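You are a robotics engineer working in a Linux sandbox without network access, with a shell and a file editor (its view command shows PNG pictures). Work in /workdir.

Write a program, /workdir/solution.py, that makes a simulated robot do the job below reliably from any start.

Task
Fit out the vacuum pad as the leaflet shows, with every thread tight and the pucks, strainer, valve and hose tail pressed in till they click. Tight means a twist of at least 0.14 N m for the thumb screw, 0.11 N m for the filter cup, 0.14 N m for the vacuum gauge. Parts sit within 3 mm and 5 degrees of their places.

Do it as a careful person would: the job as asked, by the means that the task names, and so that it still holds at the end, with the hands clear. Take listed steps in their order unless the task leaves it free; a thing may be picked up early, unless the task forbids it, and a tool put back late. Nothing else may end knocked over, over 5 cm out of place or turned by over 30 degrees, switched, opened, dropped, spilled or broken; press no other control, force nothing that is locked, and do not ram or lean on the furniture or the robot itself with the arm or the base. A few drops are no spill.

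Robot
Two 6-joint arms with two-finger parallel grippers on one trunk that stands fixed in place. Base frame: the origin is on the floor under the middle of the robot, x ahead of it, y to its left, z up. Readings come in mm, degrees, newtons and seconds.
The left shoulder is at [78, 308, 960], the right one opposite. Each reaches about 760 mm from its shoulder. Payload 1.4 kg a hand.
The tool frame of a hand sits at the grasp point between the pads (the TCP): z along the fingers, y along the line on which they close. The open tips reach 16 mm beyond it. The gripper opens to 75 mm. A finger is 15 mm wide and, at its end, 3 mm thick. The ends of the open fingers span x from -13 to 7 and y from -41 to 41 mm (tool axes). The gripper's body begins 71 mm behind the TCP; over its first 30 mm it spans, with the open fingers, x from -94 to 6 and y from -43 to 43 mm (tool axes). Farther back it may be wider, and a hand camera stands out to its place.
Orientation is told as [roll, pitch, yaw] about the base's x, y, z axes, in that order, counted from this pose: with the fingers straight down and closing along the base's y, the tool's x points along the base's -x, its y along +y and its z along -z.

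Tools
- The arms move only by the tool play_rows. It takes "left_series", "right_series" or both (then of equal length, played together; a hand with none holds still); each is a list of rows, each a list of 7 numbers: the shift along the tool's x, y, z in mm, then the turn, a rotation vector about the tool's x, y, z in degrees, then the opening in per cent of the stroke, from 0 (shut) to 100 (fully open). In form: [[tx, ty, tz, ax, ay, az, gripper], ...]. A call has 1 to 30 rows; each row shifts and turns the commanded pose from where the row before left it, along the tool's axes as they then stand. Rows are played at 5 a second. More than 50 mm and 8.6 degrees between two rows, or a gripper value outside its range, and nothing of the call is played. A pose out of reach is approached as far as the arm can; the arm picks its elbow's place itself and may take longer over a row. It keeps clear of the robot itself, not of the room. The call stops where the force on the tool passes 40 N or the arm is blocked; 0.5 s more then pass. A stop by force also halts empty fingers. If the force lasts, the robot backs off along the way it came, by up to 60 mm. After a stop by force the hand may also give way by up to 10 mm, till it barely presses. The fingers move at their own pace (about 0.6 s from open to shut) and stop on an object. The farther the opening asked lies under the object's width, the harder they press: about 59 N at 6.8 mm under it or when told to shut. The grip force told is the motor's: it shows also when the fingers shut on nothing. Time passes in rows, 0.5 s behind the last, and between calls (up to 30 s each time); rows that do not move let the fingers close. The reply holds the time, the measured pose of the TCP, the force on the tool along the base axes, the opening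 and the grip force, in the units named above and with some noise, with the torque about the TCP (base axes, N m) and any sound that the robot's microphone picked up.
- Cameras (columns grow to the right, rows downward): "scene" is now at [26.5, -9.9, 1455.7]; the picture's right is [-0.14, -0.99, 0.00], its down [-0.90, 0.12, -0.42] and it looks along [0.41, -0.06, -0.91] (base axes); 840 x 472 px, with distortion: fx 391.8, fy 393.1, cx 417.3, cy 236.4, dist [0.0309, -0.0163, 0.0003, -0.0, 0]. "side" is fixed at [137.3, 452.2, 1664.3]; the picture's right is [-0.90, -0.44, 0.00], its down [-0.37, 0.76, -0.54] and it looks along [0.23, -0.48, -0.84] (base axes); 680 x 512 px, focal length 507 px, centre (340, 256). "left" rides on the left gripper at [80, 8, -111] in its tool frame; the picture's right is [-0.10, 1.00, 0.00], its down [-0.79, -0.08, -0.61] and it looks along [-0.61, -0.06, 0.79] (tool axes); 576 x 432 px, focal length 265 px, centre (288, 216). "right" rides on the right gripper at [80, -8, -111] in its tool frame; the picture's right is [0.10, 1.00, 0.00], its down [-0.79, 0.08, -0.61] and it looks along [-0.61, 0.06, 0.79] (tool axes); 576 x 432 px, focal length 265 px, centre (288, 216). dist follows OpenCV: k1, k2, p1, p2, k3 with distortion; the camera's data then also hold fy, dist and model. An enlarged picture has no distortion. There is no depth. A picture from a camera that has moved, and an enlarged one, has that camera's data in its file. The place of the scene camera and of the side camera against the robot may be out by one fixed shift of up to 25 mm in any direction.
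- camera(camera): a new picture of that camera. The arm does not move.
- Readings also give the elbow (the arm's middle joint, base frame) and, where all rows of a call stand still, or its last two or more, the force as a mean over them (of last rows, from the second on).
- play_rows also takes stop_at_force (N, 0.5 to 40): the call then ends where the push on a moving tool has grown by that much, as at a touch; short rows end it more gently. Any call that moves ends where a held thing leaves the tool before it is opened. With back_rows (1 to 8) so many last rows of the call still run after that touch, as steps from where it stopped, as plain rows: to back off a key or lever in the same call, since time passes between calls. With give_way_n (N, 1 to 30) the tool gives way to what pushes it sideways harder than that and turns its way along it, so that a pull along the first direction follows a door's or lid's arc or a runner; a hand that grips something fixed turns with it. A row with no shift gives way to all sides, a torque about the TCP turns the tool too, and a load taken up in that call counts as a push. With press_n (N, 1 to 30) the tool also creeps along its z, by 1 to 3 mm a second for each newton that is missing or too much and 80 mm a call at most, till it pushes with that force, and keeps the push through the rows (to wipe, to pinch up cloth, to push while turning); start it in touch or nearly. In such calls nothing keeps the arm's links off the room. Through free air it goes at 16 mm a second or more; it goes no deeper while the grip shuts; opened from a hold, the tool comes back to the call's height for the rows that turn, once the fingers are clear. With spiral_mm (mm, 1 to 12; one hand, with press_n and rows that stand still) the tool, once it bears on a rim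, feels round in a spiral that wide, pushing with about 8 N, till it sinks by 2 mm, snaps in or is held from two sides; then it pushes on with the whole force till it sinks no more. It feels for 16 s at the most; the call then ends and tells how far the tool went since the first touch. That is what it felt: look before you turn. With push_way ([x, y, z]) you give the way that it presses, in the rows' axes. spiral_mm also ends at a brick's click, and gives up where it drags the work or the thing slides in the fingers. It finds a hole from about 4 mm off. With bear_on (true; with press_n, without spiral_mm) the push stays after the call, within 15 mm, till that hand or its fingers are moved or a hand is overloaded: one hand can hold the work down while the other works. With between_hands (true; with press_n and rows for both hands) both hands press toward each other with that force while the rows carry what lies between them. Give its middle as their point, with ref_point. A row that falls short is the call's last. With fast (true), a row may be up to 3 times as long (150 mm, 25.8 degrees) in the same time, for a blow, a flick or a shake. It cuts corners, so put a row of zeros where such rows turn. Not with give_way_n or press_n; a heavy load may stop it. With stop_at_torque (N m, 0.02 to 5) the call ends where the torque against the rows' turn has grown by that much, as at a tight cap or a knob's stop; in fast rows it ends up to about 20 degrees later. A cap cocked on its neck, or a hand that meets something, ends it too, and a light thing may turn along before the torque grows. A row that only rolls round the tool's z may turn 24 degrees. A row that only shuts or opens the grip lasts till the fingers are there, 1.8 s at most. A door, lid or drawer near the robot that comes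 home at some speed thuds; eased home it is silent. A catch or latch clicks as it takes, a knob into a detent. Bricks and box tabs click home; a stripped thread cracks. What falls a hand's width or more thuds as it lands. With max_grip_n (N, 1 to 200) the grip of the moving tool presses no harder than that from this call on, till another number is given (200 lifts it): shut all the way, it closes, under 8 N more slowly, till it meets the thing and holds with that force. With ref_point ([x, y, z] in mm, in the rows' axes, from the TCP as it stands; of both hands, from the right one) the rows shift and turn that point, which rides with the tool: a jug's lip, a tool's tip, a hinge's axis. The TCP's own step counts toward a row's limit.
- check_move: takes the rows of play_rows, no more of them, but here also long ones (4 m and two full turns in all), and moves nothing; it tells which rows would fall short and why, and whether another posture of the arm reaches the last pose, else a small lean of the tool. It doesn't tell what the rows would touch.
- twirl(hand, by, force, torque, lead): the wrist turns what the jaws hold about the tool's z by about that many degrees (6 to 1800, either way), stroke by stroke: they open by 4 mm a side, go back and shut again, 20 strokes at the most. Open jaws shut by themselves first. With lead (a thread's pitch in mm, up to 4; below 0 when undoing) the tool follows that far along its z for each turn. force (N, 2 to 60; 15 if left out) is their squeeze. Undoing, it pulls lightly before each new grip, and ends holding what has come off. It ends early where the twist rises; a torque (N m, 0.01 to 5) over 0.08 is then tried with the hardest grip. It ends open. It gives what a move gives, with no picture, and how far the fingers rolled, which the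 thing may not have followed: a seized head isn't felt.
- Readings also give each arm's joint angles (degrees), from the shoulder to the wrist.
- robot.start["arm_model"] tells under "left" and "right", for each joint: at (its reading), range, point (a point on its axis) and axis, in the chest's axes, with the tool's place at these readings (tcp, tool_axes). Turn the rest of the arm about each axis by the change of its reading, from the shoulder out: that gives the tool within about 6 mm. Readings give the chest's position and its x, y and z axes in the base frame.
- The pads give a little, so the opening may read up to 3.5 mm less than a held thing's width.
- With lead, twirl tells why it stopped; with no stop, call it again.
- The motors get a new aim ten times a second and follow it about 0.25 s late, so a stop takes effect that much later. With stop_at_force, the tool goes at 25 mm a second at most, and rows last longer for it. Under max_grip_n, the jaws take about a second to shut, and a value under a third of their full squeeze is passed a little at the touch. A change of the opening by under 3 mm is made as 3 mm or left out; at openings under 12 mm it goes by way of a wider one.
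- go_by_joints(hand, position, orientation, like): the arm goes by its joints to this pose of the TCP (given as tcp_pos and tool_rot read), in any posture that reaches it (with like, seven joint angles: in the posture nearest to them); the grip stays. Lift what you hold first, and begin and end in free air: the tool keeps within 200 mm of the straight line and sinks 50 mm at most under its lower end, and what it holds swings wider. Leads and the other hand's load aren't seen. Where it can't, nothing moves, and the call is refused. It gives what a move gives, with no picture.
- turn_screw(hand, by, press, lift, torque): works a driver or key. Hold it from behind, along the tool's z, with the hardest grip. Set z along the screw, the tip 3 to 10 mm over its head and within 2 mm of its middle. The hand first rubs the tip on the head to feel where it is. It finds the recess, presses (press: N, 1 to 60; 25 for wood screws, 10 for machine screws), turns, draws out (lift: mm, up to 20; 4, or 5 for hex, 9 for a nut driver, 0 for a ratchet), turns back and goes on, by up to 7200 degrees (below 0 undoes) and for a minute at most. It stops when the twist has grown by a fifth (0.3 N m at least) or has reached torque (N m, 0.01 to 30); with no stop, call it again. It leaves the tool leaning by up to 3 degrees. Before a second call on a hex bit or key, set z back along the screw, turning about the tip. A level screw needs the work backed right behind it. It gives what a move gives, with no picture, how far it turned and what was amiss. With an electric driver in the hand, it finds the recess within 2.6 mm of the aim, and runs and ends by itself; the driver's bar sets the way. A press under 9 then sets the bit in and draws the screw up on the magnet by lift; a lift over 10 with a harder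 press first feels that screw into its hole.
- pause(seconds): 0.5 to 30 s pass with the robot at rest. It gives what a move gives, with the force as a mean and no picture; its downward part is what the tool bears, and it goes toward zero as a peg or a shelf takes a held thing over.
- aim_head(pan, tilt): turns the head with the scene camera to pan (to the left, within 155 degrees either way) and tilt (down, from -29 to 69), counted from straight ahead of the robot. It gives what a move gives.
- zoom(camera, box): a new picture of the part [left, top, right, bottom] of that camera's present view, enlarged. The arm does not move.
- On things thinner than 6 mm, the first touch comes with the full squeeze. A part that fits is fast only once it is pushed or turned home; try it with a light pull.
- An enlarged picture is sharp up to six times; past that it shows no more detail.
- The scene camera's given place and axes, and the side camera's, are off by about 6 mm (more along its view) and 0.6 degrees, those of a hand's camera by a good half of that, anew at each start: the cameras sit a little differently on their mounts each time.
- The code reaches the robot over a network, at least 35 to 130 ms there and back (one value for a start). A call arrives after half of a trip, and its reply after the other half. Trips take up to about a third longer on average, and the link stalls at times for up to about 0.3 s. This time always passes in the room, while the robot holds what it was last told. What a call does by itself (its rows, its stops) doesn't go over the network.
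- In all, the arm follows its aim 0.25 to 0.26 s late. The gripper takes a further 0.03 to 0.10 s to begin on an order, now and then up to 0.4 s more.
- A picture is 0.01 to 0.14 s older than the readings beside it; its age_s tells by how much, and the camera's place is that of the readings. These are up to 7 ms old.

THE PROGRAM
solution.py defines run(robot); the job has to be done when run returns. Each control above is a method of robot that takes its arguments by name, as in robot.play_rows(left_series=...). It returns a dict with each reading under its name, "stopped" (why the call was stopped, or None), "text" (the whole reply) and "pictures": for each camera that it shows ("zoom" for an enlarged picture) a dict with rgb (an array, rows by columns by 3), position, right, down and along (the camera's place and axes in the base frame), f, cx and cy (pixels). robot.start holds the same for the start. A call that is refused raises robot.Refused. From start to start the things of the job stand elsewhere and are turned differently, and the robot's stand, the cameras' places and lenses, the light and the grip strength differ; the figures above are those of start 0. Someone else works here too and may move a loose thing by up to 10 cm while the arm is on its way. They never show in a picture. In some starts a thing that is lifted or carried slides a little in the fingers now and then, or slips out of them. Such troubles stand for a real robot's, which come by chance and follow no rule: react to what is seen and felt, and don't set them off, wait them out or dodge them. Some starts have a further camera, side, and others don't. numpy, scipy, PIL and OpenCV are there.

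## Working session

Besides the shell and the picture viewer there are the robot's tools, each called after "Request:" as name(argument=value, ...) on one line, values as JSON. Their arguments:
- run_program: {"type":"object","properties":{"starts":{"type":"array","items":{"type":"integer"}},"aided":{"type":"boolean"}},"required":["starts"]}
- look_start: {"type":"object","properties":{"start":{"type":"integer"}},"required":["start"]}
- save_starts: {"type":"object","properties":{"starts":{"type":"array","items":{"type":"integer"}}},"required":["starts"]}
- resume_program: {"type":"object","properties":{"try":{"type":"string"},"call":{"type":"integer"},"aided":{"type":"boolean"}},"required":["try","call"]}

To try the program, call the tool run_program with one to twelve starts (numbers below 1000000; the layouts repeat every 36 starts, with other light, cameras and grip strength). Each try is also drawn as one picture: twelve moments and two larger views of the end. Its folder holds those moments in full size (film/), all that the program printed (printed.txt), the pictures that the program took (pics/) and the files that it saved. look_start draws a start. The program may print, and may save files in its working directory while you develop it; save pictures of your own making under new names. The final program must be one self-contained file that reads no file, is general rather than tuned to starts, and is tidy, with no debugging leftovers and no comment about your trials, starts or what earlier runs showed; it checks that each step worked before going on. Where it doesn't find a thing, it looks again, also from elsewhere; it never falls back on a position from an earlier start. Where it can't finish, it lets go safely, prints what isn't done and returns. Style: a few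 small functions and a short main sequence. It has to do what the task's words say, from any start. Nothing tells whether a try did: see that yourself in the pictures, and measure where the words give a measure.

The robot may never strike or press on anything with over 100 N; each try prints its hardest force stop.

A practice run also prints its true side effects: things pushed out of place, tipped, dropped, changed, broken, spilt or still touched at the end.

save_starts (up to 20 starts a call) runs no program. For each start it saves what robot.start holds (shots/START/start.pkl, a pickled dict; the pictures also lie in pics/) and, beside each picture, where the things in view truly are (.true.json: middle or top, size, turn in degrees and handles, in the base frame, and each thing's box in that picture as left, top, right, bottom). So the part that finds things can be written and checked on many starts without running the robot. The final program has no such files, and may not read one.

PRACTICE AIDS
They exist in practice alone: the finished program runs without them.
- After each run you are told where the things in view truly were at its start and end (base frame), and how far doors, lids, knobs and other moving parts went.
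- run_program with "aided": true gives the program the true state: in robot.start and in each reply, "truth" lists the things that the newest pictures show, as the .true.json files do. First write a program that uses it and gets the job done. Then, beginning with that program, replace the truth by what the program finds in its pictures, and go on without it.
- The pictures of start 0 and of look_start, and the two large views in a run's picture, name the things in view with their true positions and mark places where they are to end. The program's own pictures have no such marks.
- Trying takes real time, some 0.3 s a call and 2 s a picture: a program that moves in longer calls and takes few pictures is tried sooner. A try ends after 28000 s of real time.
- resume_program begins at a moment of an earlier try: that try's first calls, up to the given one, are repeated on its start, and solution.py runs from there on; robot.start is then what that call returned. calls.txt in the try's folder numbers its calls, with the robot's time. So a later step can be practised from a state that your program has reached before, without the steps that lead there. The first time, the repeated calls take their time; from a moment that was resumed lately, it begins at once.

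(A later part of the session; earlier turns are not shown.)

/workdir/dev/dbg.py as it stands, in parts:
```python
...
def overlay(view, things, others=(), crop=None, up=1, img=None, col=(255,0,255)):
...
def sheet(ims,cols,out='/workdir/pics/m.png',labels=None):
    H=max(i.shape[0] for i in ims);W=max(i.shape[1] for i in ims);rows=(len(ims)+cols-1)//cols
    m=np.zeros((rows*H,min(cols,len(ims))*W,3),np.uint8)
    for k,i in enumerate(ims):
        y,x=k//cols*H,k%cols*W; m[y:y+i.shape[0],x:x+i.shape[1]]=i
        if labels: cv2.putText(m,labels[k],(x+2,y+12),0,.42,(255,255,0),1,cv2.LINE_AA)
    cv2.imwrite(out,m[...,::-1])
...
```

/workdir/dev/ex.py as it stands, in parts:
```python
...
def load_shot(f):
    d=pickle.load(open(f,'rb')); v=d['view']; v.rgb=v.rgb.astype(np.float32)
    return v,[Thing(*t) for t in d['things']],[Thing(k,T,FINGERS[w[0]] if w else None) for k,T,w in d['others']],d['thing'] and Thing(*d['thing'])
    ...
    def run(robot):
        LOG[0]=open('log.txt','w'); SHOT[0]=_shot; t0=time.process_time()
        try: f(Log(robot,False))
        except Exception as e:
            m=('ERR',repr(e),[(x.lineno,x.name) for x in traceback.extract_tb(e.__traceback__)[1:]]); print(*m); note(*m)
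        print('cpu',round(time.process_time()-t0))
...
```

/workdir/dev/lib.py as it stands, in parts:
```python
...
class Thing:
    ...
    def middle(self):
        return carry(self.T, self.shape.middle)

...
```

```bash
cd /workdir; cat runs/039_start8/log.txt | cut -c1-420 | grep -v "^   #\|^found\|settle" | tail -90
```

```text
take cartridge right 2.66 tilt 0.03 18.0 34.0
 seen cartridge 0.66 [ 0.6 -0.4 -0.1] 0.33
 grip 17.1 [ 0.7 -0.6  0.8  0.  -0.1  0.1]
 held 0.41 [-1.5  1.1  1.  23.7  8.6 -0. ]
arrive cartridge 2.66 tilt 25.39
 work manifold 0.63 [-0.6  0.8 -0.7 -0.1  0.2  0.1]
 held 0.36 [-0.5 -0.2 -0.1 -0.  -0.  -0. ]
  dry [-0.6 -1.8 14.3 -0.1  0.  -0.1]
 work manifold 0.63 [ 0.2  0.2 -0.  -0.   0.1  0.1]
 held 0.36 [-0.9  0.7 -0.  -0.  -0.  -0. ]
  peck [0. 0.] [ 0.5 -0.3  0. ] 5.9
  peck [-0.4  0.3] [1.8 1.4 1.4] 9.7
  peck [ 0.1 -0.7] [-0.2 -0.5  1. ] 6.8
  peck [0.5 0.7] [2.2 1.8 1.5] 8.4
  peck [-1.  -0.2] [0.6 0.8 1.1] 8.0
  peck [ 0.9 -0.6] [2.4 0.2 1.1] 6.5
  dry [-0.8  0.5 14.2 -0.1  0.  -0.1]
 work manifold 0.62 [-0.3 -0.2  0.1 -0.  -0.   0.1]
 held 0.3 [-0.5 -0.1 -0.1  0.   0.  -0. ]
  peck [-0.3  1.2] [0.8 1.5 1.1] 7.8
  peck [-0.6 -1.2] [0.9 0.2 0.9] 6.2
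  peck [1.3 0.5] [2.1 1.2 0.9] 6.7
  peck [-1.4  0.6] [0.1 0.6 0.4] 7.8
  peck [ 0.7 -1.4] [ 1.  -1.6 -5.7] 3.1
  sank [ 1.  -1.6  5.3 -0.1  0.4 -0.1] 7.1
   stir [ 0.  -0.3  0.7] 3.5
  down [ 1.3 -2.4  5.3 -0.   0.4 -0.2] 3.5
 work manifold 0.66 [ 1.3 -0.6  0.5 -0.   0.  -0.1]
measure cartridge 0.47 [-0.4 -0.1  0.2 -0.1  0.   0. ]
 work manifold 0.74 [-1.5 -0.6  0.   0.3 -0.  -0.1]
  poke 4.0 [-1.2, 0.5, 2.4] [ 0.2 -0.6  0. ] 90.11
  poke 8.0 [-2.1, 0.1, 7.1] [ 0.3 -0.7 -0.3] 90.13
  poke 12.0 [-0.6, -0.9, 11.3] [ 0.6 -1.3 -0.4] 89.83
  poke 16.0 [0.5, -0.1, 15.5] [ 0.3 -0.8 -0.2] 89.45
  poke 20.0 [0.1, 0.0, 19.4] [ 0.4 -1.2 -0.3] 89.25
 work manifold 0.77 [ 0.9 -0.7  0.2  0.1 -0.  -0.1]
measure cartridge 0.68 [-0.2  0.7  0.  -0.2 -0.3  0. ]
===== 14 cup 248.6
 rest/free 0.73 0.74 0.2 [-0.2  0.1  0.6]
 seen cup 0.73 [ 0.5 -1.  -0.2] 0.05
take cup right 2.21 tilt 0.05 36.0 52.0
 seen cup 0.66 [1.1 1.4 0.1] 0.12
 grip 34.4 [ 0.6 -1.3  0.1  0.4 -0.2  0. ]
 held 0.68 [ 0.3  0.3  0.1 -4.6 -0.1  0. ]
arrive cup 0.45 tilt 4.38
 work manifold 0.55 [-0.3  0.2 -0.2  0.  -0.  -0.1]
 held 0.65 [ 0.3 -0.   0.1  0.   0.  -0. ]
  dry [ 0.8  0.4 32.4 -0.  -0.1 -0.1]
 work manifold 0.55 [ 0.1  0.4 -0.  -0.  -0.   0.1]
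 held 0.59 [-0.1 -0.1  0.1 -0.   0.  -0. ]
  peck [0. 0.] [-1.6 -0.6 -6.6] 0.0
  sank [-0.2 -0.6 20.5  0.  -0.  -0.1] 0.0
   stir [-0.3 -0.1  0.5] 3.9
   stir [ 0.5 -0.7  0.9] 3.5
   stir [ 0.5 -1.2  1. ] 3.4
   stir [ 0.9 -1.9  0. ] 3.8
   stir [ 0.6 -1.8  1. ] 3.2
   stir [ 0.1 -0.8  1.1] 3.2
  down [ 1.1 -1.7  2.3  0.1 -0.6 -0.1] 3.2
 work manifold 0.6 [-0.6 -0.9  0.3 -0.  -0.1 -1.2]
measure cup 0.68 [ 0.1  0.2  4.  -0.2  0.1  0. ]
 work manifold 0.64 [-0.   2.  -0.7 -0.   0.1  0.2]
measure cup 0.61 [ 0.3 -0.3  6.2  0.   0.2  0. ]
strokes right 21
  stroke 305.0 35.3 [   2.     0.6    0.7   -0.9    0.2 -160.4] 0.07 
  stroke 314.7 35.3 [   2.     0.3    1.5   -0.8   -0.  -160.4] 0.06 
  stroke 323.5 35.0 [   1.2    0.4    1.6   -0.8   -0.  -160.5] 0.03 
  stroke 332.2 35.3 [   0.9    0.1    2.1   -0.5   -0.4 -160.4] 0.03 
  stroke 341.5 35.0 [  -0.6    0.9    8.5   -0.5   -0.4 -160.5] 0.07 
  stroke 352.0 34.2 [   9.9   14.4    5.    -4.4   -4.1 -160.7] 0.16 
  stroke 359.4 18.2 [-2.2 -5.2  3.2  0.7 -0.9 46.4] 0.01 stopped in row 4 (right hand): the held thing left the tool; the commanded pose is now the measured one
TROUBLE stopped in row 1 (right hand): the held thing left the tool; the commanded pose is now the measured one 363.8
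 work manifold 0.19 [12.5 -1.  -0.1 -0.  -0.  -0.1]
TROUBLE the manifold is not where it was 379.5
===== 15 gauge 379.5
 rest/free 0.4 0.56 39.75 [-5.7 -2.1  1.7]
 seen gauge 0.56 [-4.4 12.5  8.1] 39.75
take gauge right 6.17 tilt 19.75 42.0 58.0
 seen gauge 0.36 [-2.7  1.5 -0. ] 39.75
TROUBLE the gauge is not where it was 397.8
 rest/free 0.55 0.54 0.46 [ 0.3 -0.7  2.4]
 seen gauge 0.55 [-0.9  3.1  1.2] 0.18
take gauge right 2.46 tilt 0.18 42.0 58.0
 seen gauge 0.54 [-0.5 -4.1  0.7] 0.79
 grip 40.9 [ 0.2 -0.3 -0.4 -0.2 -0.  -0. ]
 held 0.55 [-0.3  0.7  0.9  0.2 -0.  -0. ]
arrive gauge 0.42 tilt 0.14
 work manifold 0.25 [-0.8 21.6 -0.2  0.   0.   1.2]
TROUBLE the manifold is not where it was 428.5
lags [[-0.13, -0.65, -0.59, -0.53, -0.34, -0.33], [0.2, 0.7, 0.5, 0.37, 0.39, 0.42]] [[-0.14, -0.55, -0.57, -0.2, -0.3, -0.27], [0.24, 0.75, 0.3, 0.27, 0.38, 0.4]]
```

```bash
cd /workdir; cat runs/039_start5/log.txt | cut -c1-170 | grep -v "^found\| work " | head -110
```

```text
   #1 survey
calibrated left [21.9 12.8  3.9  1.1  2.8  1.6  2.5  0.7  5.4  1.7  2.1] 11
calibrated right [42.   3.3  7.1  3.9  4.5  0.5  2.4  1.3  1.9  2.1  2.6] 10
 rest/free 0.73 0.72 79.56 [-0.1  2.2 -7.1]
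   #2 inspect
 seen hose tail 0.73 [-0.4  1.6  0.2] 90.37
TROUBLE no way to take the hose tail 106.9
   #3 survey
 rest/free 0.68 0.68 88.91 [ 0.4 -0.6 -2.8]
   #4 inspect
 seen hose tail 0.68 [ 1.2 -4.9 -0. ] 91.0
TROUBLE no way to take the hose tail 124.6
   #5 survey
 rest/free 0.75 0.74 88.17 [ 0.3 -0.1  1.1]
   #6 inspect
 seen hose tail 0.75 [-1.3  4.8 -0.1] 89.99
take hose tail left 69.24 tilt 29.99 15.0 22.0
   #7 hover
 seen hose tail 0.58 [-1.2 -4.9  0. ] 89.95
take hose tail right 77.48 tilt 42.32 8.4 15.4
   #8 hover
 seen hose tail 0.39 [2.6 6.  0.1] 90.03
TROUBLE the hose tail is not where it was 157.8
   #9 survey
 rest/free 0.74 0.74 79.99 [-0.   1.8 -7.4]
   #10 inspect
 seen hose tail 0.74 [-0.5  1.6  0.2] 90.54
take hose tail left 69.28 tilt 30.54 15.0 22.0
   #11 hover
 seen hose tail 0.56 [-1.7 -4.4 -0. ] 90.51
  settle [ -0.4  -1.9 -10.3]
  settle [ 0.5 -2.2 -9.6]
  settle [ 0.2 -1.6 -9.8]
  settle [ 0.5 -1.7 -9. ]
 grip 0 [-4.2 -1.7 -8.   0.3 -0.3 -1.1]
TROUBLE the fingers missed the hose tail 195.9
   #12 survey
===== 8 long strip 199.8
   #13 survey
 rest/free 0.8 0.82 8.53 [-3.9 -0.5 -2.8]
   #14 inspect
 seen long strip 0.8 [-1.2  0.3  0. ] 0.13
take long strip left 3.21 tilt 0.13 12 28
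   #15 hover
 seen long strip 0.82 [-0.7  0.9  0.1] 0.4
  settle [0.9 0.9 1.9]
  settle [1.2 0.6 1.6]
  settle [-0.   0.2  1. ]
 grip 10.7 [-0.  -0.2  1.  -0.1  0.5  0.1]
 held 0.76 [-1.1  0.1 -0.9 -0.  -0.1  0. ]
arrive long strip 0.4 tilt 0.57
 held 0.79 [ 2.1 -0.1 -0.7 -0.  -0.1  0.1]
   #16 aim
  settle [ 1.8 -0.2  1.3]
  settle [-0.8  0.7  0.6]
 held 0.82 [ 0.   0.  -0.4 -0.  -0.1  0.1]
   #17 aim
  lay (-4, -3, 1.5, 16, 3) [-0.9 -1.6  3.5 15.6  2.3 -0.2] [-1.2, 0.9, 0.0]
  lay (0.5, -3, 1.5, 16, 3) [ 1.3 -1.   4.2 15.7  2.5 -0.3] [3.1, 0.3, 1.0]
  lay (0.5, -3, 1.5, 16, 0) [ 1.3 -1.7  2.3 15.1  0.1 -0.2] [-1.6, 0.3, 2.0]
  lay (0.5, 0.5, 0.5, 16, 0) [ 0.2 -3.9  2.3 15.6  0.1 -0.2] [-0.7, -1.6, 3.0]
  lay (0.5, 0.5, 0, 0, 0) [ 0.6 -3.4  0.2 -0.5 -0.   0.1] [-1.3, 0.4, 2.4]
  lay (0, 0, 0, 0, 0) [ 0.4 -1.8  0.1 -0.2 -0.2  0. ] [-1.5, 1.5, 4.1]
measure long strip 0.84 [ 0.1 -0.8  6.7  0.5 -0.4 -0. ]
   #18 measure
measure long strip 0.82 [ 0.7 -1.   8.2  1.2 -0.1 -0.1]
   #19 measure
TROUBLE the long strip is not on its seat 251.8
   #20 survey
 rest/free 0.77 0.82 9.14 [-0.   0.1 -2.3]
   #21 inspect
 seen long strip 0.77 [-0.  -0.8 -0.2] 0.09
take long strip left 42.7 tilt 0.09 12 28
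   #22 hover
 seen long strip 0.8 [-1.6  2.8  0. ] 0.12
  settle [0.8 0.7 0.7]
 grip 10.4 [ 0.8 -0.8  0.7  0.2  0.2 -0.1]
 held 0.73 [-2.2  0.1 -0.8 -0.  -0.1  0. ]
set down 40.85 [359.2 280.6 780.6] tilt 0.3 0.0
  settle [ 1.6 -0.6  0.8]
  settle [ 0.2 -0.1  0.9]
 rest/free 0.85 0.85 3.61 [ 0.2 -0.8 -4. ]
   #23 inspect
 seen long strip 0.85 [2.4 1.9 0. ] 0.18
take long strip left 42.7 tilt 0.18 12 28
   #24 hover
 seen long strip 0.82 [-1.6 -0.9  0.1] 0.18
  settle [0.4 0.  0.5]
 grip 10.4 [ 0.3  0.2  0.5  0.  -0.2 -0. ]
 held 0.73 [-1.6  0.1 -0.7 -0.  -0.   0.1]
set down 40.85 [359.1 280.5 780.7] tilt 0.13 0.0
  settle [ 0.8 -0.6  0.7]
 rest/free 0.82 0.83 7.1 [-0.2  0.  -5.4]
   #25 inspect
 seen long strip 0.82 [1.4 2.2 0. ] 0.34
take long strip left 43.02 tilt 0.34 12 28
   #26 hover
 seen long strip 0.83 [-0.8  0.2  0. ] 0.47
  settle [1.  0.1 0.5]
 grip 10.4 [ 0.9  0.4  0.5 -0.   0.1  0.1]
 held 0.71 [-1.6  0.1 -0.7 -0.   0.   0.1]
set down 40.85 [358.6 280.3 780.7] tilt 0.06 0.0
  settle [ 1.7 -0.2  0.1]
  settle [-1.6 -0.2 -0.2]
  settle [ 2.  -0.1  0.3]
  settle [-0.4 -0.2  0.2]
 rest/free 0.87 0.86 8.49 [-1.  -0.1 -4. ]
   #27 inspect
 seen long strip 0.87 [2.6 1.5 0.1] 0.5
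take long strip left 43.13 tilt 0.5 12 28
```

```bash
cd /workdir; cat runs/039_start17/log.txt | cut -c1-200 | grep -v "^found\|settle\|stir\|^   #" | head -190
```

```text
calibrated left [21.6 23.5  8.3 20.8 10.1  8.3  2.   1.8  5.7  4.   4.2] 10
calibrated right [20.5  4.8  3.8  2.1  2.6  1.8  1.9  0.5  3.5  2.   1. ] 10
 rest/free 0.8 0.8 63.3 [-0.8  1.  -3.4]
 seen strainer 0.8 [ 0.2  0.7 -0.1] 64.02
take strainer right 54.71 tilt 4.02 19.0 35.0
 seen strainer 0.72 [-0.8 -2.2  0. ] 63.99
 grip 17.4 [-0.   0.2  0.6  0.2 -0.1  0.1]
 held 0.79 [-0.   0.  -0.2 -0.   0.   0. ]
set down 49.04 [ 345.8 -282.5  777.5] tilt 4.14 64.0
 rest/free 0.75 0.76 88.03 [ 1.2  0.4 -5.2]
 seen hose tail 0.75 [-1.7 -0.7  0.5] 90.09
TROUBLE no way to take the hose tail 139.5
 rest/free 0.67 0.7 97.83 [-0.7  0.8 -3.7]
 seen hose tail 0.67 [-0.8  1.6  0.2] 97.84
TROUBLE no way to take the hose tail 155.7
 rest/free 0.74 0.74 89.5 [-0.2  1.2 -6.6]
 seen hose tail 0.74 [ 0.7 -0.3 -0.2] 90.01
TROUBLE no way to take the hose tail 171.6
 rest/free 0.72 0.75 92.41 [ 0.2 -0.3 -3.8]
 seen hose tail 0.72 [-0.3 -0.9  0.1] 92.41
TROUBLE no way to take the hose tail 187.4
===== 0 manifold 191.6
 rest/free 0.75 0.76 0.08 [0. 0. 0.]
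 seen manifold 0.75 [ 0.  -0.1  0.1] 0.1
take manifold right 3.82 tilt 0.1 36 52
 seen manifold 0.82 [-0.9 -0.3 -0.4] 0.68
 grip 35.8 [ 0.2  0.4  0.1  0.1 -0.   0.1]
TROUBLE stopped in row 5 (right hand): the held thing left the tool; the commanded pose is now the measured one 213.6
 rest/free 0.88 0.89 0.31 [ 0.2  0.1 -0.9]
 seen manifold 0.88 [-0.6  1.1 -0.1] 0.33
take manifold right 3.9 tilt 0.33 36 52
 seen manifold 0.81 [-0.1  0.8 -0.3] 0.74
 grip 35.8 [ 0.3 -0.6 -0.5  0.4 -0.   0. ]
 held 0.72 [-1.3 -0.   1.6 -0.   0.   0. ]
arrive manifold 0.48 tilt 0.03
 work pad 0.64 [-0.5 -0.8  0.8 -0.1  0.1 -0.1]
 held 0.7 [-0.1  0.1  0.6 -0.   0.2  0. ]
  slide [ 2.3 -8.9 -0.2 -1.1 -0.2  0.2]
  slide [ 0.2  0.9 -0.6  0.4 -0.5  0.3]
  slide [ 0.9  3.8 -0.5  0.4 -0.3  0.2]
 work pad 0.66 [ 0.5  0.8  0.2  0.1 -0.2  0. ]
measure manifold 0.78 [ 0.8  0.2 -0.5  0.1 -0.2  0. ]
===== 1 screw 271.8
 rest/free 0.22 0.33 155.37 [ 0.2 -0.9 -8.6]
 seen screw 0.33 [ -0.9  -3.5 -10.5] 155.37
TROUBLE the screw is not where it was 275.4
 rest/free 0.7 0.75 20.69 [ 6.2  7.6 -5. ]
 seen screw 0.7 [-1.   0.9  0. ] 0.04
take screw right 2.31 tilt 0.04 22.0 38.0
 seen screw 0.7 [ 0.8 -1.5 -0.1] 0.24
 grip 20.4 [-0.2 -0.3  0.6 -0.3  0.4 -0.1]
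 held 0.73 [-0.9 -0.7 -0.4  0.  -0.  -0. ]
arrive screw 0.44 tilt 0.46
 work pad 0.7 [ 1.1 -1.1 -0.3  0.1 -0.1 -0. ]
 held 0.68 [ 0.2  0.1 -0.2  0.  -0.   0. ]
  dry [-1.   0.2 16.8  0.   0.1  0.1]
 work pad 0.72 [-0.3 -0.2 -0.2 -0.  -0.  -0.1]
 held 0.62 [-0. -0. -0.  0. -0. -0.]
  peck [0. 0.] [ 0.6  0.6 -4.4] 0.9
  sank [ 0.1 -0.4  6.1  0.   0.1  0. ] 2.8
  down [-0.2  0.3  4.9  0.2  0.3  0.1] 2.7
 work pad 0.66 [-0.3  0.5  1.3  0.2  0.   0. ]
measure screw 0.76 [-0.3  0.5  4.4 -0.2  0.   0. ]
 work pad 0.61 [ 0.5 -0.3 -0.4 -0.2 -0.1 -0. ]
measure screw 0.75 [-0.5  0.4  4.  -0.2 -0.   0. ]
strokes right 21
  stroke 344.5 20.9 [   0.5    0.5    0.5    0.    -0.  -160.4] 0.07 
  stroke 353.8 21.1 [  -1.1   -0.     2.6    0.2   -0.6 -160.5] 0.03 
  stroke 363.6 21.0 [  -0.9    0.1    2.3    0.2   -0.1 -160.4] 0.05 
  stroke 373.3 21.1 [  -1.3    0.2    3.5    0.2   -0.3 -160.5] 0.04 
  stroke 382.3 21.1 [  -1.2    0.3    4.     0.    -0.  -160.6] 0.04 
  stroke 392.0 21.1 [  -1.1    0.5    3.     0.6   -0.6 -160.5] 0.02 
  stroke 401.2 21.1 [  -2.1   -0.2    3.     0.5   -0.1 -160.5] 0.06 
  stroke 411.2 21.0 [  -0.9    0.     3.3    0.4   -0.7 -160.6] 0.05 
  stroke 419.7 21.1 [  -1.     0.3    2.9    0.3   -0.1 -160.3] 0.01 
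  stroke 429.7 21.1 [  -0.8   -0.     3.2    0.2   -0.6 -160.3] 0.03 
  stroke 438.8 21.1 [  -0.6    0.3    2.4   -0.1   -0.  -161.2] 0.2 
  stroke 448.0 21.3 [  -1.4    0.     4.9    0.5   -0.2 -161. ] 0.15 
  stroke 458.3 21.0 [   0.5    0.7    5.2   -0.1   -0.3 -161.4] 0.15 
  stroke 468.9 21.0 [  -0.2    1.2    5.4    0.1   -0.3 -160.8] 0.13 
  stroke 477.6 21.4 [  -2.4    0.     4.7    0.2   -0.4 -161.3] 0.22 
  stroke 486.9 21.3 [  -0.3    0.5    5.4   -0.2   -0.3 -161.1] 0.12 
  stroke 497.3 21.4 [  -1.5    0.3    4.8    0.1   -0.3 -161.3] 0.13 
  stroke 506.3 21.1 [   0.4    1.     5.1   -0.2   -0.6 -160.7] 0.09 
  stroke 515.4 21.3 [  -3.1   -0.2    4.5    0.3   -0.3 -161. ] 0.16 
probe -129.5:0.08 -129.5:0.10 -129.3:0.02 -129.3:0.07 -129.2:0.08 -129.2:0.03 -129.1:0.07 -129.1:0.08 -129.0:0.02 -129.0:0.01 -128.8:0.05 -128.8:0.02 -128.8:0.08 -128.8:0.07 -128.7:0.03 -128.7:0.01 -1
 work pad 0.49 [-2.7  1.7 -0.   0.   0.   0.2]
TROUBLE the pad is not where it was 556.6
===== 8 long strip 556.6
 rest/free 0.87 0.84 10.86 [-1.4  0.5 -0.7]
 seen long strip 0.87 [ 2.  -0.1 -0.4] 0.28
take long strip left 3.73 tilt 0.28 12 28
 seen long strip 0.84 [ 0.7  2.3 -0.1] 0.58
 grip 10.5 [ 2.3  0.2  1.7  0.1  0.2 -0.1]
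 held 0.79 [-0.8  0.1 -0.1 -0.  -0.1  0.1]
arrive long strip 0.47 tilt 0.22
 work pad 0.68 [ 0.  -0.2 -0.2 -0.   0.1 -0.1]
 held 0.86 [-2.   0.1 -0.4 -0.  -0.   0.1]
 work pad 0.67 [-0.  -0.2 -0.  -0.  -0.  -0. ]
 held 0.86 [ 0.   0.  -0.4 -0.  -0.1 -0.1]
  lay (-4, -3, 1.5, 16, 3) [-3.8 -1.7  6.2 16.   2.9 -0.2] [0.5, 0.1, 0.7]
  lay (0.5, -3, 1.5, 16, 3) [ 0.8 -1.6  5.6 15.8  2.8 -0.1] [3.2, 0.1, -1.2]
  lay (0.5, -3, 1.5, 16, 0) [ 2.2 -3.1  4.  15.4 -1.1  0.1] [-1.8, 0.3, 0.1]
  lay (0.5, 0.5, 0.5, 16, 0) [ 2.  -5.4  4.4 15.5 -0.9 -0. ] [2.4, -1.5, 2.0]
  lay (0.5, 0.5, 0, 0, 0) [ 2.2 -4.2  1.9 -0.3 -1.2  0.2] [-2.3, -0.4, 0.5]
  lay (0, 0, 0, 0, 0) [ 2.5 -1.4  1.8 -0.2 -1.  -0. ] [1.0, -0.7, 4.9]
 work pad 0.72 [ 0.9  2.   1.2  0.  -0.   0.2]
measure long strip 0.85 [ 3.3 -0.6  5.7 -0.3 -1.3 -0.1]
 work pad 0.75 [ 0.3  0.4 -0.  -0.1 -0.   0.1]
measure long strip 0.82 [ 3.3 -1.1  5.7  0.2 -0.4  0. ]
TROUBLE the long strip is not on its seat 621.4
 rest/free 0.82 0.89 11.7 [ 2.6 -0.2 -3.6]
 seen long strip 0.82 [-4.9 -1.5 -1.4] 0.17
take long strip left 3.46 tilt 0.17 12 28
 seen long strip 0.86 [-0.  -1.   0.1] 0.5
 grip 10.5 [-1.2  0.3 -0.6  0.1  0.  -0.1]
 held 0.75 [ 2.6 -0.6 -0.6  0.   0.   0.1]
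arrive long strip 0.49 tilt 0.12
 work pad 0.71 [ 1.1  1.  -0.5  0.1 -0.   0.1]
 held 0.77 [-0.   0.  -0.6  0.   0.   0. ]
 work pad 0.66 [-0.8 -1.2  0.2 -0.1 -0.1 -0.1]
 held 0.8 [-2.9  0.  -0.5  0.   0.1  0. ]
  lay (-4, -3, 1.5, 16, 3) [-3.2 -1.8  7.1 15.9  2.9 -0.3] [0.4, 0.1, 0.0]
  lay (0.5, -3, 1.5, 16, 3) [ 2.5 -1.4  5.2 15.8  2.6 -0.2] [2.2, 0.0, 0.7]
  lay (0.5, -3, 1.5, 16, 0) [ 2.9 -2.9  6.3 15.4 -1.1  0.1] [-2.7, 0.6, 2.5]
  lay (0.5, 0.5, 0.5, 16, 0) [ 2.5 -5.3  4.7 15.6 -0.4  0.1] [1.8, -1.1, 2.7]
  lay (0.5, 0.5, 0, 0, 0) [ 2.5 -3.8  4.  -0.7 -0.6 -0.3] [-2.5, 0.1, 1.3]
  lay (0, 0, 0, 0, 0) [ 2.3 -2.3  3.  -0.4 -0.6 -0.2] [-0.9, 1.0, 5.4]
 work pad 0.67 [-0.1 -0.  -0.1  0.   0.   0. ]
 held 0.83 [-3.5  0.  -0.8  0.   0.1  0. ]
  lay (-4, -3, 1.5, 16, 3) [-3.6 -0.7  6.7 15.9  2.9 -0.4] [0.4, -0.1, 0.4]
  lay (0.5, -3, 1.5, 16, 3) [ 1.1 -1.5  5.8 15.8  2.6 -0.1] [3.4, 0.0, -0.7]
  lay (0.5, -3, 1.5, 16, 0) [ 0.5 -2.8  4.4 15.2 -0.2  0. ] [-1.6, 0.6, 0.4]
  lay (0.5, 0.5, 0.5, 16, 0) [-0.7 -4.7  4.3 15.9 -0.2 -0.2] [0.6, -0.6, 3.4]
  lay (0.5, 0.5, 0, 0, 0) [-0.4 -3.5  2.9 -0.5 -0.4 -0.1] [-1.5, 0.0, 0.7]
  lay (0, 0, 0, 0, 0) [ 0.2 -0.9  0.6 -0.2 -0.2  0. ] [0.0, -0.2, 4.3]
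 work pad 0.74 [ 0.4  0.8  1.   0.  -0.1  0.1]
measure long strip 0.89 [ 0.5  0.2  0.4 -0.1  0.4 -0.1]
===== 9 short strip 692.2
 rest/free 0.82 0.86 6.3 [-0.2 -0.8  2.4]
 seen short strip 0.82 [ 1.9  2.2 -0.8] 0.12
take short strip left 4.08 tilt 9.95 12 28
 seen short strip 0.89 [ 0.1 -2.6  0.2] 0.85
 grip 10.5 [-0.6  0.2 -0.   0.  -0.2 -0.1]
 held 0.84 [-0.6 -0.4 -0.2  0.   0.1  0. ]
arrive short strip 1.41 tilt 10.02
 work pad 0.6 [ 1.1  1.  -0.5 -0.   0.2  0.1]
 held 0.84 [-0.1  0.  -0.2  0.   0.1  0. ]
 work pad 0.62 [-0.1 -0.5  0.  -0.  -0.1 -0.1]
 held 0.83 [-0.1  0.  -0.3  0.   0.1  0. ]
  lay (-4, -3, 1.5, 16, 3) [ -1.8   1.4   4.1 -15.6   2.9   0.6] [-0.7, -0.3, -0.6]
  lay (0.5, -3, 1.5, 16, 3) [  1.    0.5   4.  -15.7   2.9   0.4] [0.8, -3.8, 1.5]
  lay (0.5, -3, 1.5, 16, 0) [ -0.1   1.7   3.  -15.3   0.5  -0.1] [-2.8, 0.7, 0.5]
  lay (0.5, 0.5, 0.5, 16, 0) [ -2.3   3.2   3.4 -15.8   0.8  -0.3] [2.9, -2.4, 2.6]
  lay (0.5, 0.5, 0, 0, 0) [-0.8  0.4  1.3  0.6 -0.   0. ] [2.3, -2.0, 1.3]
  lay (0, 0, 0, 0, 0) [-0.5 -0.2  0.9  0.1  0.1  0.1] [0.8, -1.5, 4.3]
 work pad 0.46 [ -6.7 -10.    0.3  -0.    0.1  -0.2]
TROUBLE the pad is not where it was 731.9
aim [  1.5  -3.6 -32.4  -1.    0.5   0. ] [-54.2 -10.2 117.3  73.2  89.5 -53.8] [[ 35.   69.   20.6  81.1  80.1 -54.1]
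 [-53.3 -10.3 109.3  80.9  90.  -53.3]]
TROUBLE the left arm did not get to its aim 739.4
===== 10 short strip 739.4
 rest/free 0.91 0.88 6.38 [0.5 0.3 3. ]
 seen short strip 0.91 [-0.2  0.  -0.6] 0.11
take short strip left 3.28 tilt 0.11 12 28
 seen short strip 0.89 [3.1 2.1 0.1] 0.23
 grip 10.5 [ 1.1 -0.4 -0.1 -0.1  0.1  0.1]
 held 0.84 [-0.1 -0.3 -0.4  0.   0.1  0. ]
arrive short strip 0.42 tilt 0.21
 work pad 0.61 [ 1.6  1.5 -0.2  0.1 -0.2  0.1]
 held 0.8 [-0.1  0.  -0.4  0.   0.  -0. ]
 work pad 0.7 [ 0.4  0.8 -0.4 -0.1  0.1  0.1]
 held 0.77 [-0.1  0.  -0.4  0.   0.  -0. ]
  lay (-4, -3, 1.5, 16, 3) [ -1.    2.6   5.  -15.8   2.4   0.3] [-0.1, -0.9, 4.4]
  lay (0.5, -3, 1.5, 16, 3) [  0.1   2.6   6.1 -15.9   3.   -0.1] [0.9, -2.7, 1.7]
  lay (0.5, -3, 1.5, 16, 0) [ -0.7   2.8   3.1 -15.8   0.2   0.1] [-1.2, 0.3, 1.5]
  lay (0.5, 0.5, 0.5, 16, 0) [ -2.1   4.    1.8 -16.3   0.2  -0.3] [1.2, -2.2, 4.1]
  lay (0.5, 0.5, 0, 0, 0) [-0.4  2.9 -0.3  0.1  0.1 -0.1] [-0.4, 1.3, 2.6]
  lay (0, 0, 0, 0, 0) [-1.2  1.4 -0.8  0.  -0.  -0. ] [-1.6, 1.2, 4.2]
 work pad 0.58 [-0.3 -0.5  0.5 -0.  -0.1  0. ]
measure short strip 0.85 [ 2.5 -0.5  8.7  0.  -1.4 -0.1]
 work pad 0.62 [-0.7 -2.   0.6 -0.1 -0.2 -0.3]
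measure short strip 0.91 [ 1.9  0.5  3.8 -0.  -1.8 -0.1]
TROUBLE the short strip is not on its seat 797.8
 rest/free 0.85 0.86 7.12 [-0.3 -0.1  8.7]
 seen short strip 0.85 [-1.6 -1.1  1.1] 0.22
take short strip right 3.23 tilt 0.22 12 28
 seen short strip 0.87 [ 1.8 -0.5  0.1] 1.59
 grip 10.6 [0.5 0.1 1.9 0.5 1.2 1.5]
 held 0.82 [ -0.1   0.2   0.3   0.  -25.5   0. ]
```

View /workdir/runs/039_start17/film.png

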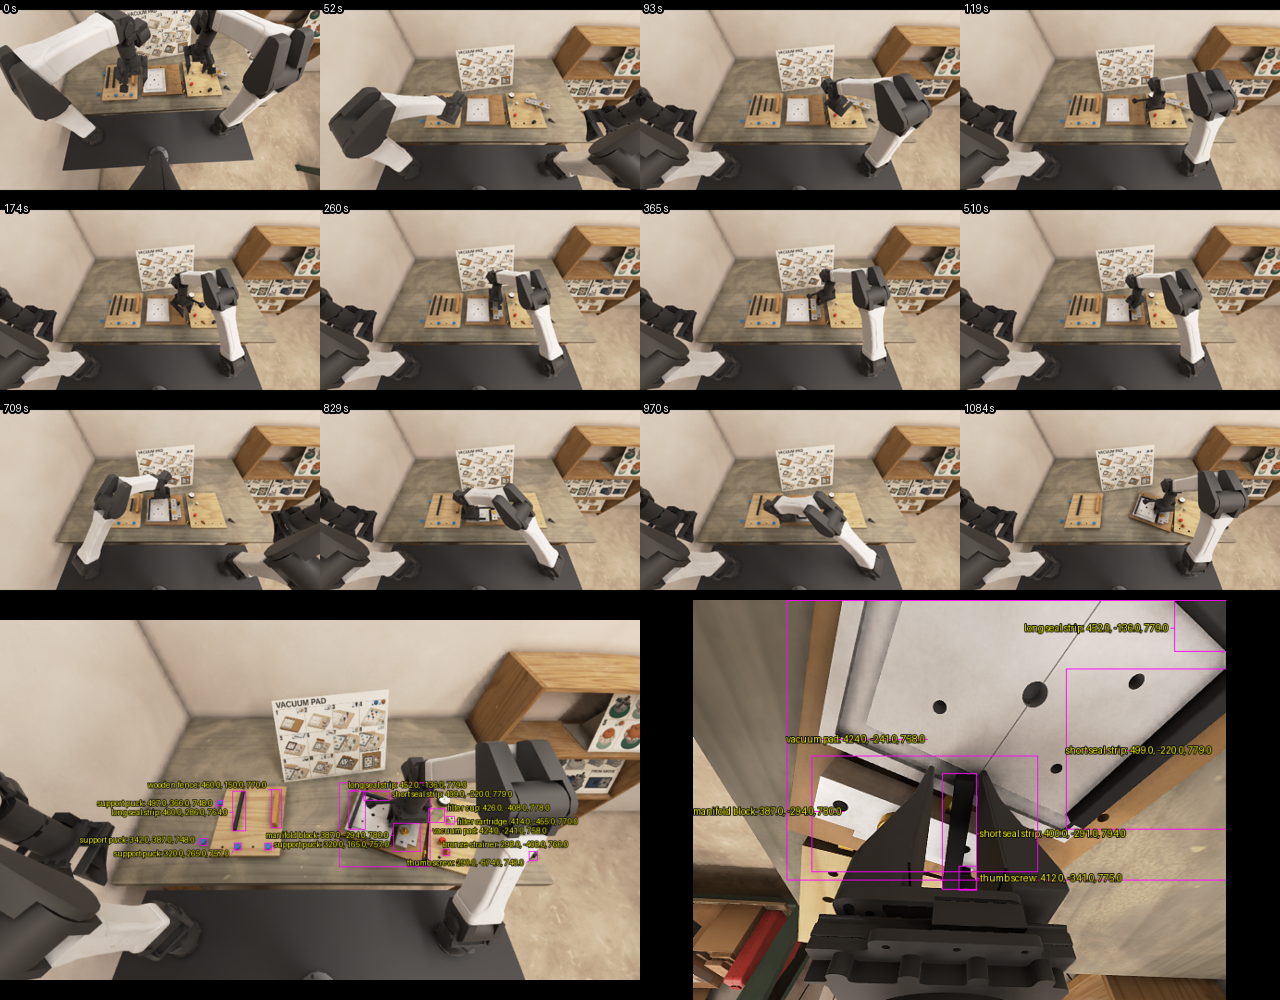

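```bash
cd /workdir; cat runs/039_start17/log.txt | cut -c1-200 | grep -v "^found\|stir\|^   #" | awk '/-25.5/,0' | grep -v " held \| work " | awk 'NR<14 || /TROUBLE|take|=====|aim|grip|arrive|set down/' | head -70; tail -22 runs/039_start17/log.txt | cut -c1-200;  cat runs/039_start12/log.txt | cut -c1-200 | grep -v "^found\|stir\|^   #\|settle" | awk '/===== 1 /,0' | head -60
```

```text
set down 13.25 [ 347.5 -384.1  773.2] tilt 26.66 0.0
  settle [  2.3   9.8 -19.3]
  settle [  0.3   7.9 -11.5]
  settle [-1.3  6.  -6.6]
  settle [-1.8  5.1 -4.7]
 rest/free 0.88 0.88 0.93 [ 0.1 -0.   0. ]
 seen short strip 0.88 [ -1.2 -10.8   0. ] 0.17
take short strip right 3.6 tilt 0.17 12 28
 seen short strip 0.9 [ 1.4 -0.1 -0.1] 0.39
  settle [ 0.9  6.7 -3.8]
  settle [-0.7  3.4 -2.2]
  settle [ 1.7  2.2 -0.8]
  settle [-0.3 -0.5  1.2]
 grip 10.6 [-0.5  0.   1.2  0.8  0.2  0.7]
arrive short strip 0.49 tilt 0.32
TROUBLE the short strip does not go into the groove 1020.4
===== 11 long strip 1020.4
set down 41.75 [ 410.  -304.2  775. ] tilt 16.68 0.0
aim [-10.2 -24.6  -3.9   5.8  -4.6   2.4] [-15.6  29.2 112.2  37.   67.3  72.4] [[ 53.4  64.3  41.8  87.3 100.7 -33.6]
TROUBLE the right arm did not get to its aim 1025.0
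set down 41.75 [ 410.  -304.2  775. ] tilt 16.68 0.0
take long strip right 8.16 tilt 1.53 12 28
TROUBLE the long strip is not where it was 1084.3
  settle [ -7.4  -5.7 -27. ]
  settle [ -6.   -8.9 -23.7]
  settle [ -6.7 -11.1 -22.5]
found fence 0.21 [473.  136.7  25.9] 89.83
found valve 0.79 [ 351.9 -395.    31.2] 1.04
found long strip 0.41 [ 435.8 -313.6    6.7] 0.13
found short strip 0.41 [ 546.1 -225.8    6.3] 6.48
found gauge 0.21 [ 311.8 -333.9   39.1] 89.74
found screw 0.29 [407.8 304.8  29.1] 91.0
found strainer 0.63 [ 319.4 -407.5   26.3] 63.85
found hose tail 0.47 [ 386.8 -285.2   33.7] 0.62
found cartridge 0.45 [ 526.3 -502.4    8.8] 91.1
found cup 0.59 [ 455.8 -414.9   20.1] 0.61
   #66 survey
 rest/free 0.53 0.68 1.53 [  0.1   4.1 -20.6]
   #67 inspect
 seen long strip 0.68 [-16.2  18.1  -2.6] 1.53
take long strip right 8.16 tilt 1.53 12 28
   #68 hover
 seen long strip 0.21 [  2.1 -11.2   0. ] 1.51
TROUBLE the long strip is not where it was 1084.3
lags [[-0.12, -0.86, -0.37, -0.68, -0.19, -0.15], [0.55, 0.6, 1.0, 0.3, 0.47, 0.61]] [[-0.08, -0.43, -0.58, -1.97, -1.58, -0.61], [1.64, 1.59, 1.01, 0.18, 0.31, 0.31]]
===== 1 screw 163.3
 rest/free 0.18 0.26 151.98 [-5.2 -3.5 -7.7]
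 seen screw 0.18 [ 0.2 -1.8  0. ] 0.0
TROUBLE the screw is not where it was 167.4
 rest/free 0.37 0.41 11.55 [3.  2.7 0.8]
 seen screw 0.37 [ 0.1 -0.3  0.2] 0.02
TROUBLE the screw is not where it was 184.4
===== 12 fence 184.4
 rest/free 0.52 0.85 5.34 [  3.3  -2.7 -18.8]
 seen fence 0.85 [ 2.7 -2.4 -7. ] 5.34
take fence left 3.81 tilt 15.31 16 32
 seen fence 0.79 [1.4 0.8 0.1] 5.17
 grip 15.0 [ 0.7  0.8 -0.1 -0.   0.   0. ]
 held 0.76 [-2.3 -0.8  1.4  0.   5.6 -0. ]
arrive fence 1.44 tilt 15.52
 work pad 0.58 [-0.7  0.1  0.3 -0.1 -0.  -0.1]
 held 0.67 [ 0.1  0.1  0.6  0.  -0.  -0.1]
  dry [ 2.2  0.9 14.   0.2 -0.2  0.1]
 work pad 0.57 [ 0.4 -0.1 -0.2 -0.1 -0.   0.1]
 held 0.66 [-0.5  0.1  0.4  0.   0.1 -0.1]
  peck [0. 0.] [ 0.7 -0.  -5. ] 3.6
  sank [ 0.4  0.1  6.9  0.1 -0.2  0.2] 3.0
  down [ 1.6 -0.3  6.7  0.1 -0.3  0.3] 2.8
 work pad 0.61 [0.3 0.5 0.8 0.  0.  0. ]
measure fence 0.8 [ 4.   0.5 10.7  0.3 -0.9  0.3]
 work pad 0.69 [-0.5 -0.4 -0.3 -0.1 -0.  -0.2]
measure fence 0.89 [2.  0.6 8.2 0.1 1.7 0.6]
 work pad 0.54 [ 0.7  0.7 -0.1  0.1  0.1  0.3]
  poke 4.0 [-1.3, 1.3, 1.5] [ -5.3   3.5 -12.2] 84.03
  poke 8.0 [2.5, -0.7, 8.2] [-5.1  3.5 -1.5] 71.86
  poke 12.0 [-0.3, 1.1, 13.6] [-6.1  3.7 -1.4] 70.35
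  poke 16.0 [-1.6, 1.9, 17.2] [-6.3  4.2 -1.2] 68.95
  poke 20.0 [-0.2, 1.2, 22.4] [-7.7  4.8 -1.9] 67.78
 work pad 0.56 [ 0.5 -0.3  0.2 -0.  -0.  -0.1]
  poke 4.0 [-0.7, 0.5, 1.3] [-2.4  1.2 -4.6] 76.52
  poke 8.0 [-0.5, -0.2, 8.9] [-2.9  1.1 -1.2] 71.87
  poke 12.0 [-1.9, 1.9, 11.9] [-2.9  1.8 -1.3] 70.66
  poke 16.0 [-2.1, 0.2, 16.9] [-3.1  1.8 -0.6] 69.37
  poke 20.0 [0.6, -0.9, 20.7] [-3.5  1.9 -0.6] 68.78
 work pad 0.57 [ 0.1 -0.2  0.  -0.  -0.   0. ]
measure fence 0.83 [-0.3  0.  -0.5  1.  -1.2  0.7]
lags [[-0.19, -0.75, -0.5, -0.39, -0.43, -0.38], [0.18, 0.79, 0.35, 0.33, 0.44, 0.45]] [[-0.41, -0.56, -0.46, -0.57, -0.42, -0.43], [0.23, 0.75, 0.45, 0.27, 0.37, 0.34]]
```

```bash
cd /workdir; cat runs/039_start5/log.txt | cut -c1-200 | grep -v "^found\|stir\|^   #\|settle\| work " | awk '/===== 12 /,0' | head -60; ls runs/039_start8/sh runs/039_start12/sh runs/039_start17/sh | grep jpg | tr '\n' ' ' | cut -c1-1500
```

```text
===== 12 fence 638.3
 rest/free 0.54 0.78 2.26 [  5.   -5.7 -24.4]
 seen fence 0.78 [ 13.1  -2.3 -24.2] 2.26
take fence left 4.26 tilt 11.85 16 32
 seen fence 0.66 [2.  4.5 0. ] 2.2
take fence left 4.24 tilt 11.86 16 32
 seen fence 0.67 [6.4 2.1 0. ] 2.39
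take fence left 4.14 tilt 12.07 16 32
 seen fence 0.69 [-0.   0.5  0. ] 2.53
 grip 15.4 [ 0.4 -0.6 -0.4 -0.   0.2  0. ]
 held 0.62 [-4.1 -0.4  0.7  0.   9.3 -0. ]
arrive fence 1.87 tilt 19.2
TROUBLE the pad is not where it was 669.1
set down 41.51 [357.1 282.2 805.8] tilt 19.07 0.0
 rest/free 0.68 0.77 3.6 [  0.4  -2.8 -13.7]
 seen fence 0.77 [ -2.   -4.7 -14.4] 3.6
take fence left 3.97 tilt 13.48 16 32
 seen fence 0.66 [ 3.9 -3.2  0. ] 3.71
take fence left 4.03 tilt 13.58 16 32
 seen fence 0.68 [ 0.3  1.4 -0. ] 3.72
 grip 15.1 [ 0.4 -1.3 -0.1  0.   0.1  0. ]
 held 0.58 [-1.8  0.  -0.2 -0.   0.  -0.1]
arrive fence 1.85 tilt 9.98
TROUBLE the pad is not where it was 710.0
lags [[-0.33, -0.71, -0.68, -0.48, -0.45, -0.43], [0.23, 0.6, 0.47, 0.39, 0.45, 0.29]] [[-0.13, -0.49, -0.7, -0.31, -0.37, -0.26], [0.21, 0.74, 0.46, 0.38, 0.36, 0.37]]
001_survey.jpg 002_survey.jpg 003_inspect.jpg 004_hover.jpg 005_aim.jpg 006_measure.jpg 007_inspect.jpg 008_survey.jpg 009_inspect.jpg 010_survey.jpg 011_inspect.jpg 012_hover.jpg 013_aim.jpg 014_aim.jpg 015_measure.jpg 016_measure.jpg 017_measure.jpg 001_survey.jpg 002_inspect.jpg 003_hover.jpg 004_inspect.jpg 005_survey.jpg 006_inspect.jpg 007_survey.jpg 008_inspect.jpg 009_survey.jpg 010_inspect.jpg 011_survey.jpg 012_survey.jpg 013_inspect.jpg 014_hover.jpg 015_survey.jpg 016_inspect.jpg 017_hover.jpg 018_aim.jpg 019_measure.jpg 020_inspect.jpg 021_survey.jpg 022_inspect.jpg 023_hover.jpg 024_aim.jpg 025_aim.jpg 026_measure.jpg 027_measure.jpg 028_lost_work.jpg 029_survey.jpg 030_inspect.jpg 031_hover.jpg 032_aim.jpg 033_aim.jpg 034_measure.jpg 035_measure.jpg 036_survey.jpg 037_inspect.jpg 038_hover.jpg 039_aim.jpg 040_aim.jpg 041_aim.jpg 042_measure.jpg 043_inspect.jpg 044_hover.jpg 045_aim.jpg 046_aim.jpg 047_lost_work.jpg 048_survey.jpg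 049_inspect.jpg 050_hover.jpg 051_aim.jpg 052_aim.jpg 053_measure.jpg 054_measure.jpg 055_survey.jpg 056_inspect.jpg 057_hover.jpg 058_inspect.jpg 059_hover.jpg 060_aim.jpg 061_aim.jpg 062_aim.jpg 063_aim.jpg 064_aim.jpg 065_aim.jpg 066_survey.jpg 067_inspect.jpg 068_hover.jpg 001_survey.jpg 002_survey.jpg 003_inspect.jpg 004_hover.jpg 005_aim.jpg 006_measure.jpg 007_inspect.jpg 008_hover.jpg 009_aim.jpg 010_aim.jpg 011_aim.jpg 012_measure.jpg 013_measure.jpg 014_inspect.jpg 015_hover.jpg 016_aim.jpg 017_aim.jpg 018_measure.jpg 019_mea
```

```bash
cd /workdir; cat > sh.py <<'E'
import sys,glob,cv2,numpy as np
sys.path.insert(0,'/workdir/dev')
from ex import *
# sh.py size run: n n nc run: n ...  (nc: crop on the last thing)
size=int(sys.argv[1]); ims=[]; lab=[]
for a in sys.argv[2:]:
    if a.endswith(':'): run=sorted(glob.glob(f'/workdir/runs/*{a[:-1]}'))[-1]; continue
    f=glob.glob(run+'/sh/%03d_*.jpg'%int(a.rstrip('c')))[0]
    if a.endswith('c'):
        v,th,o,_=load_shot(f[:-3]+'pkl'); im=overlay(v,th,o,crop=(th[-1].middle(),th[-1].shape.radius+8),up=size)
    else:
        im=cv2.imread(f)[...,::-1]; k=size/max(im.shape[:2]); im=cv2.resize(im,None,fx=k,fy=k,interpolation=cv2.INTER_AREA)
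    ims.append(im); lab.append(run.split('start')[-1]+'/'+os.path.basename(f)[:-4])
sheet(ims,max(1,1900//size),labels=lab)
E
ls runs/039_start5/sh | grep "lost.*jpg"; ls runs/039_start8/sh | grep jpg | tail -12 | tr '\n' ' '; python3 sh.py 470 039_start12: 7c 9c 11 15 039_start17: 20c 28 47 56 57 039_start8: 9c $(ls runs/039_start8/sh | grep inspect.jpg | tail -2 | cut -c1-3 | sed 's/$/c/')
```

```text
070_lost_work.jpg
075_lost_work.jpg
017_aim.jpg 018_measure.jpg 019_measure.jpg 020_survey.jpg 021_lost_work.jpg 022_survey.jpg 023_inspect.jpg 024_hover.jpg 025_survey.jpg 026_inspect.jpg 027_hover.jpg 028_lost_work.jpg 
```

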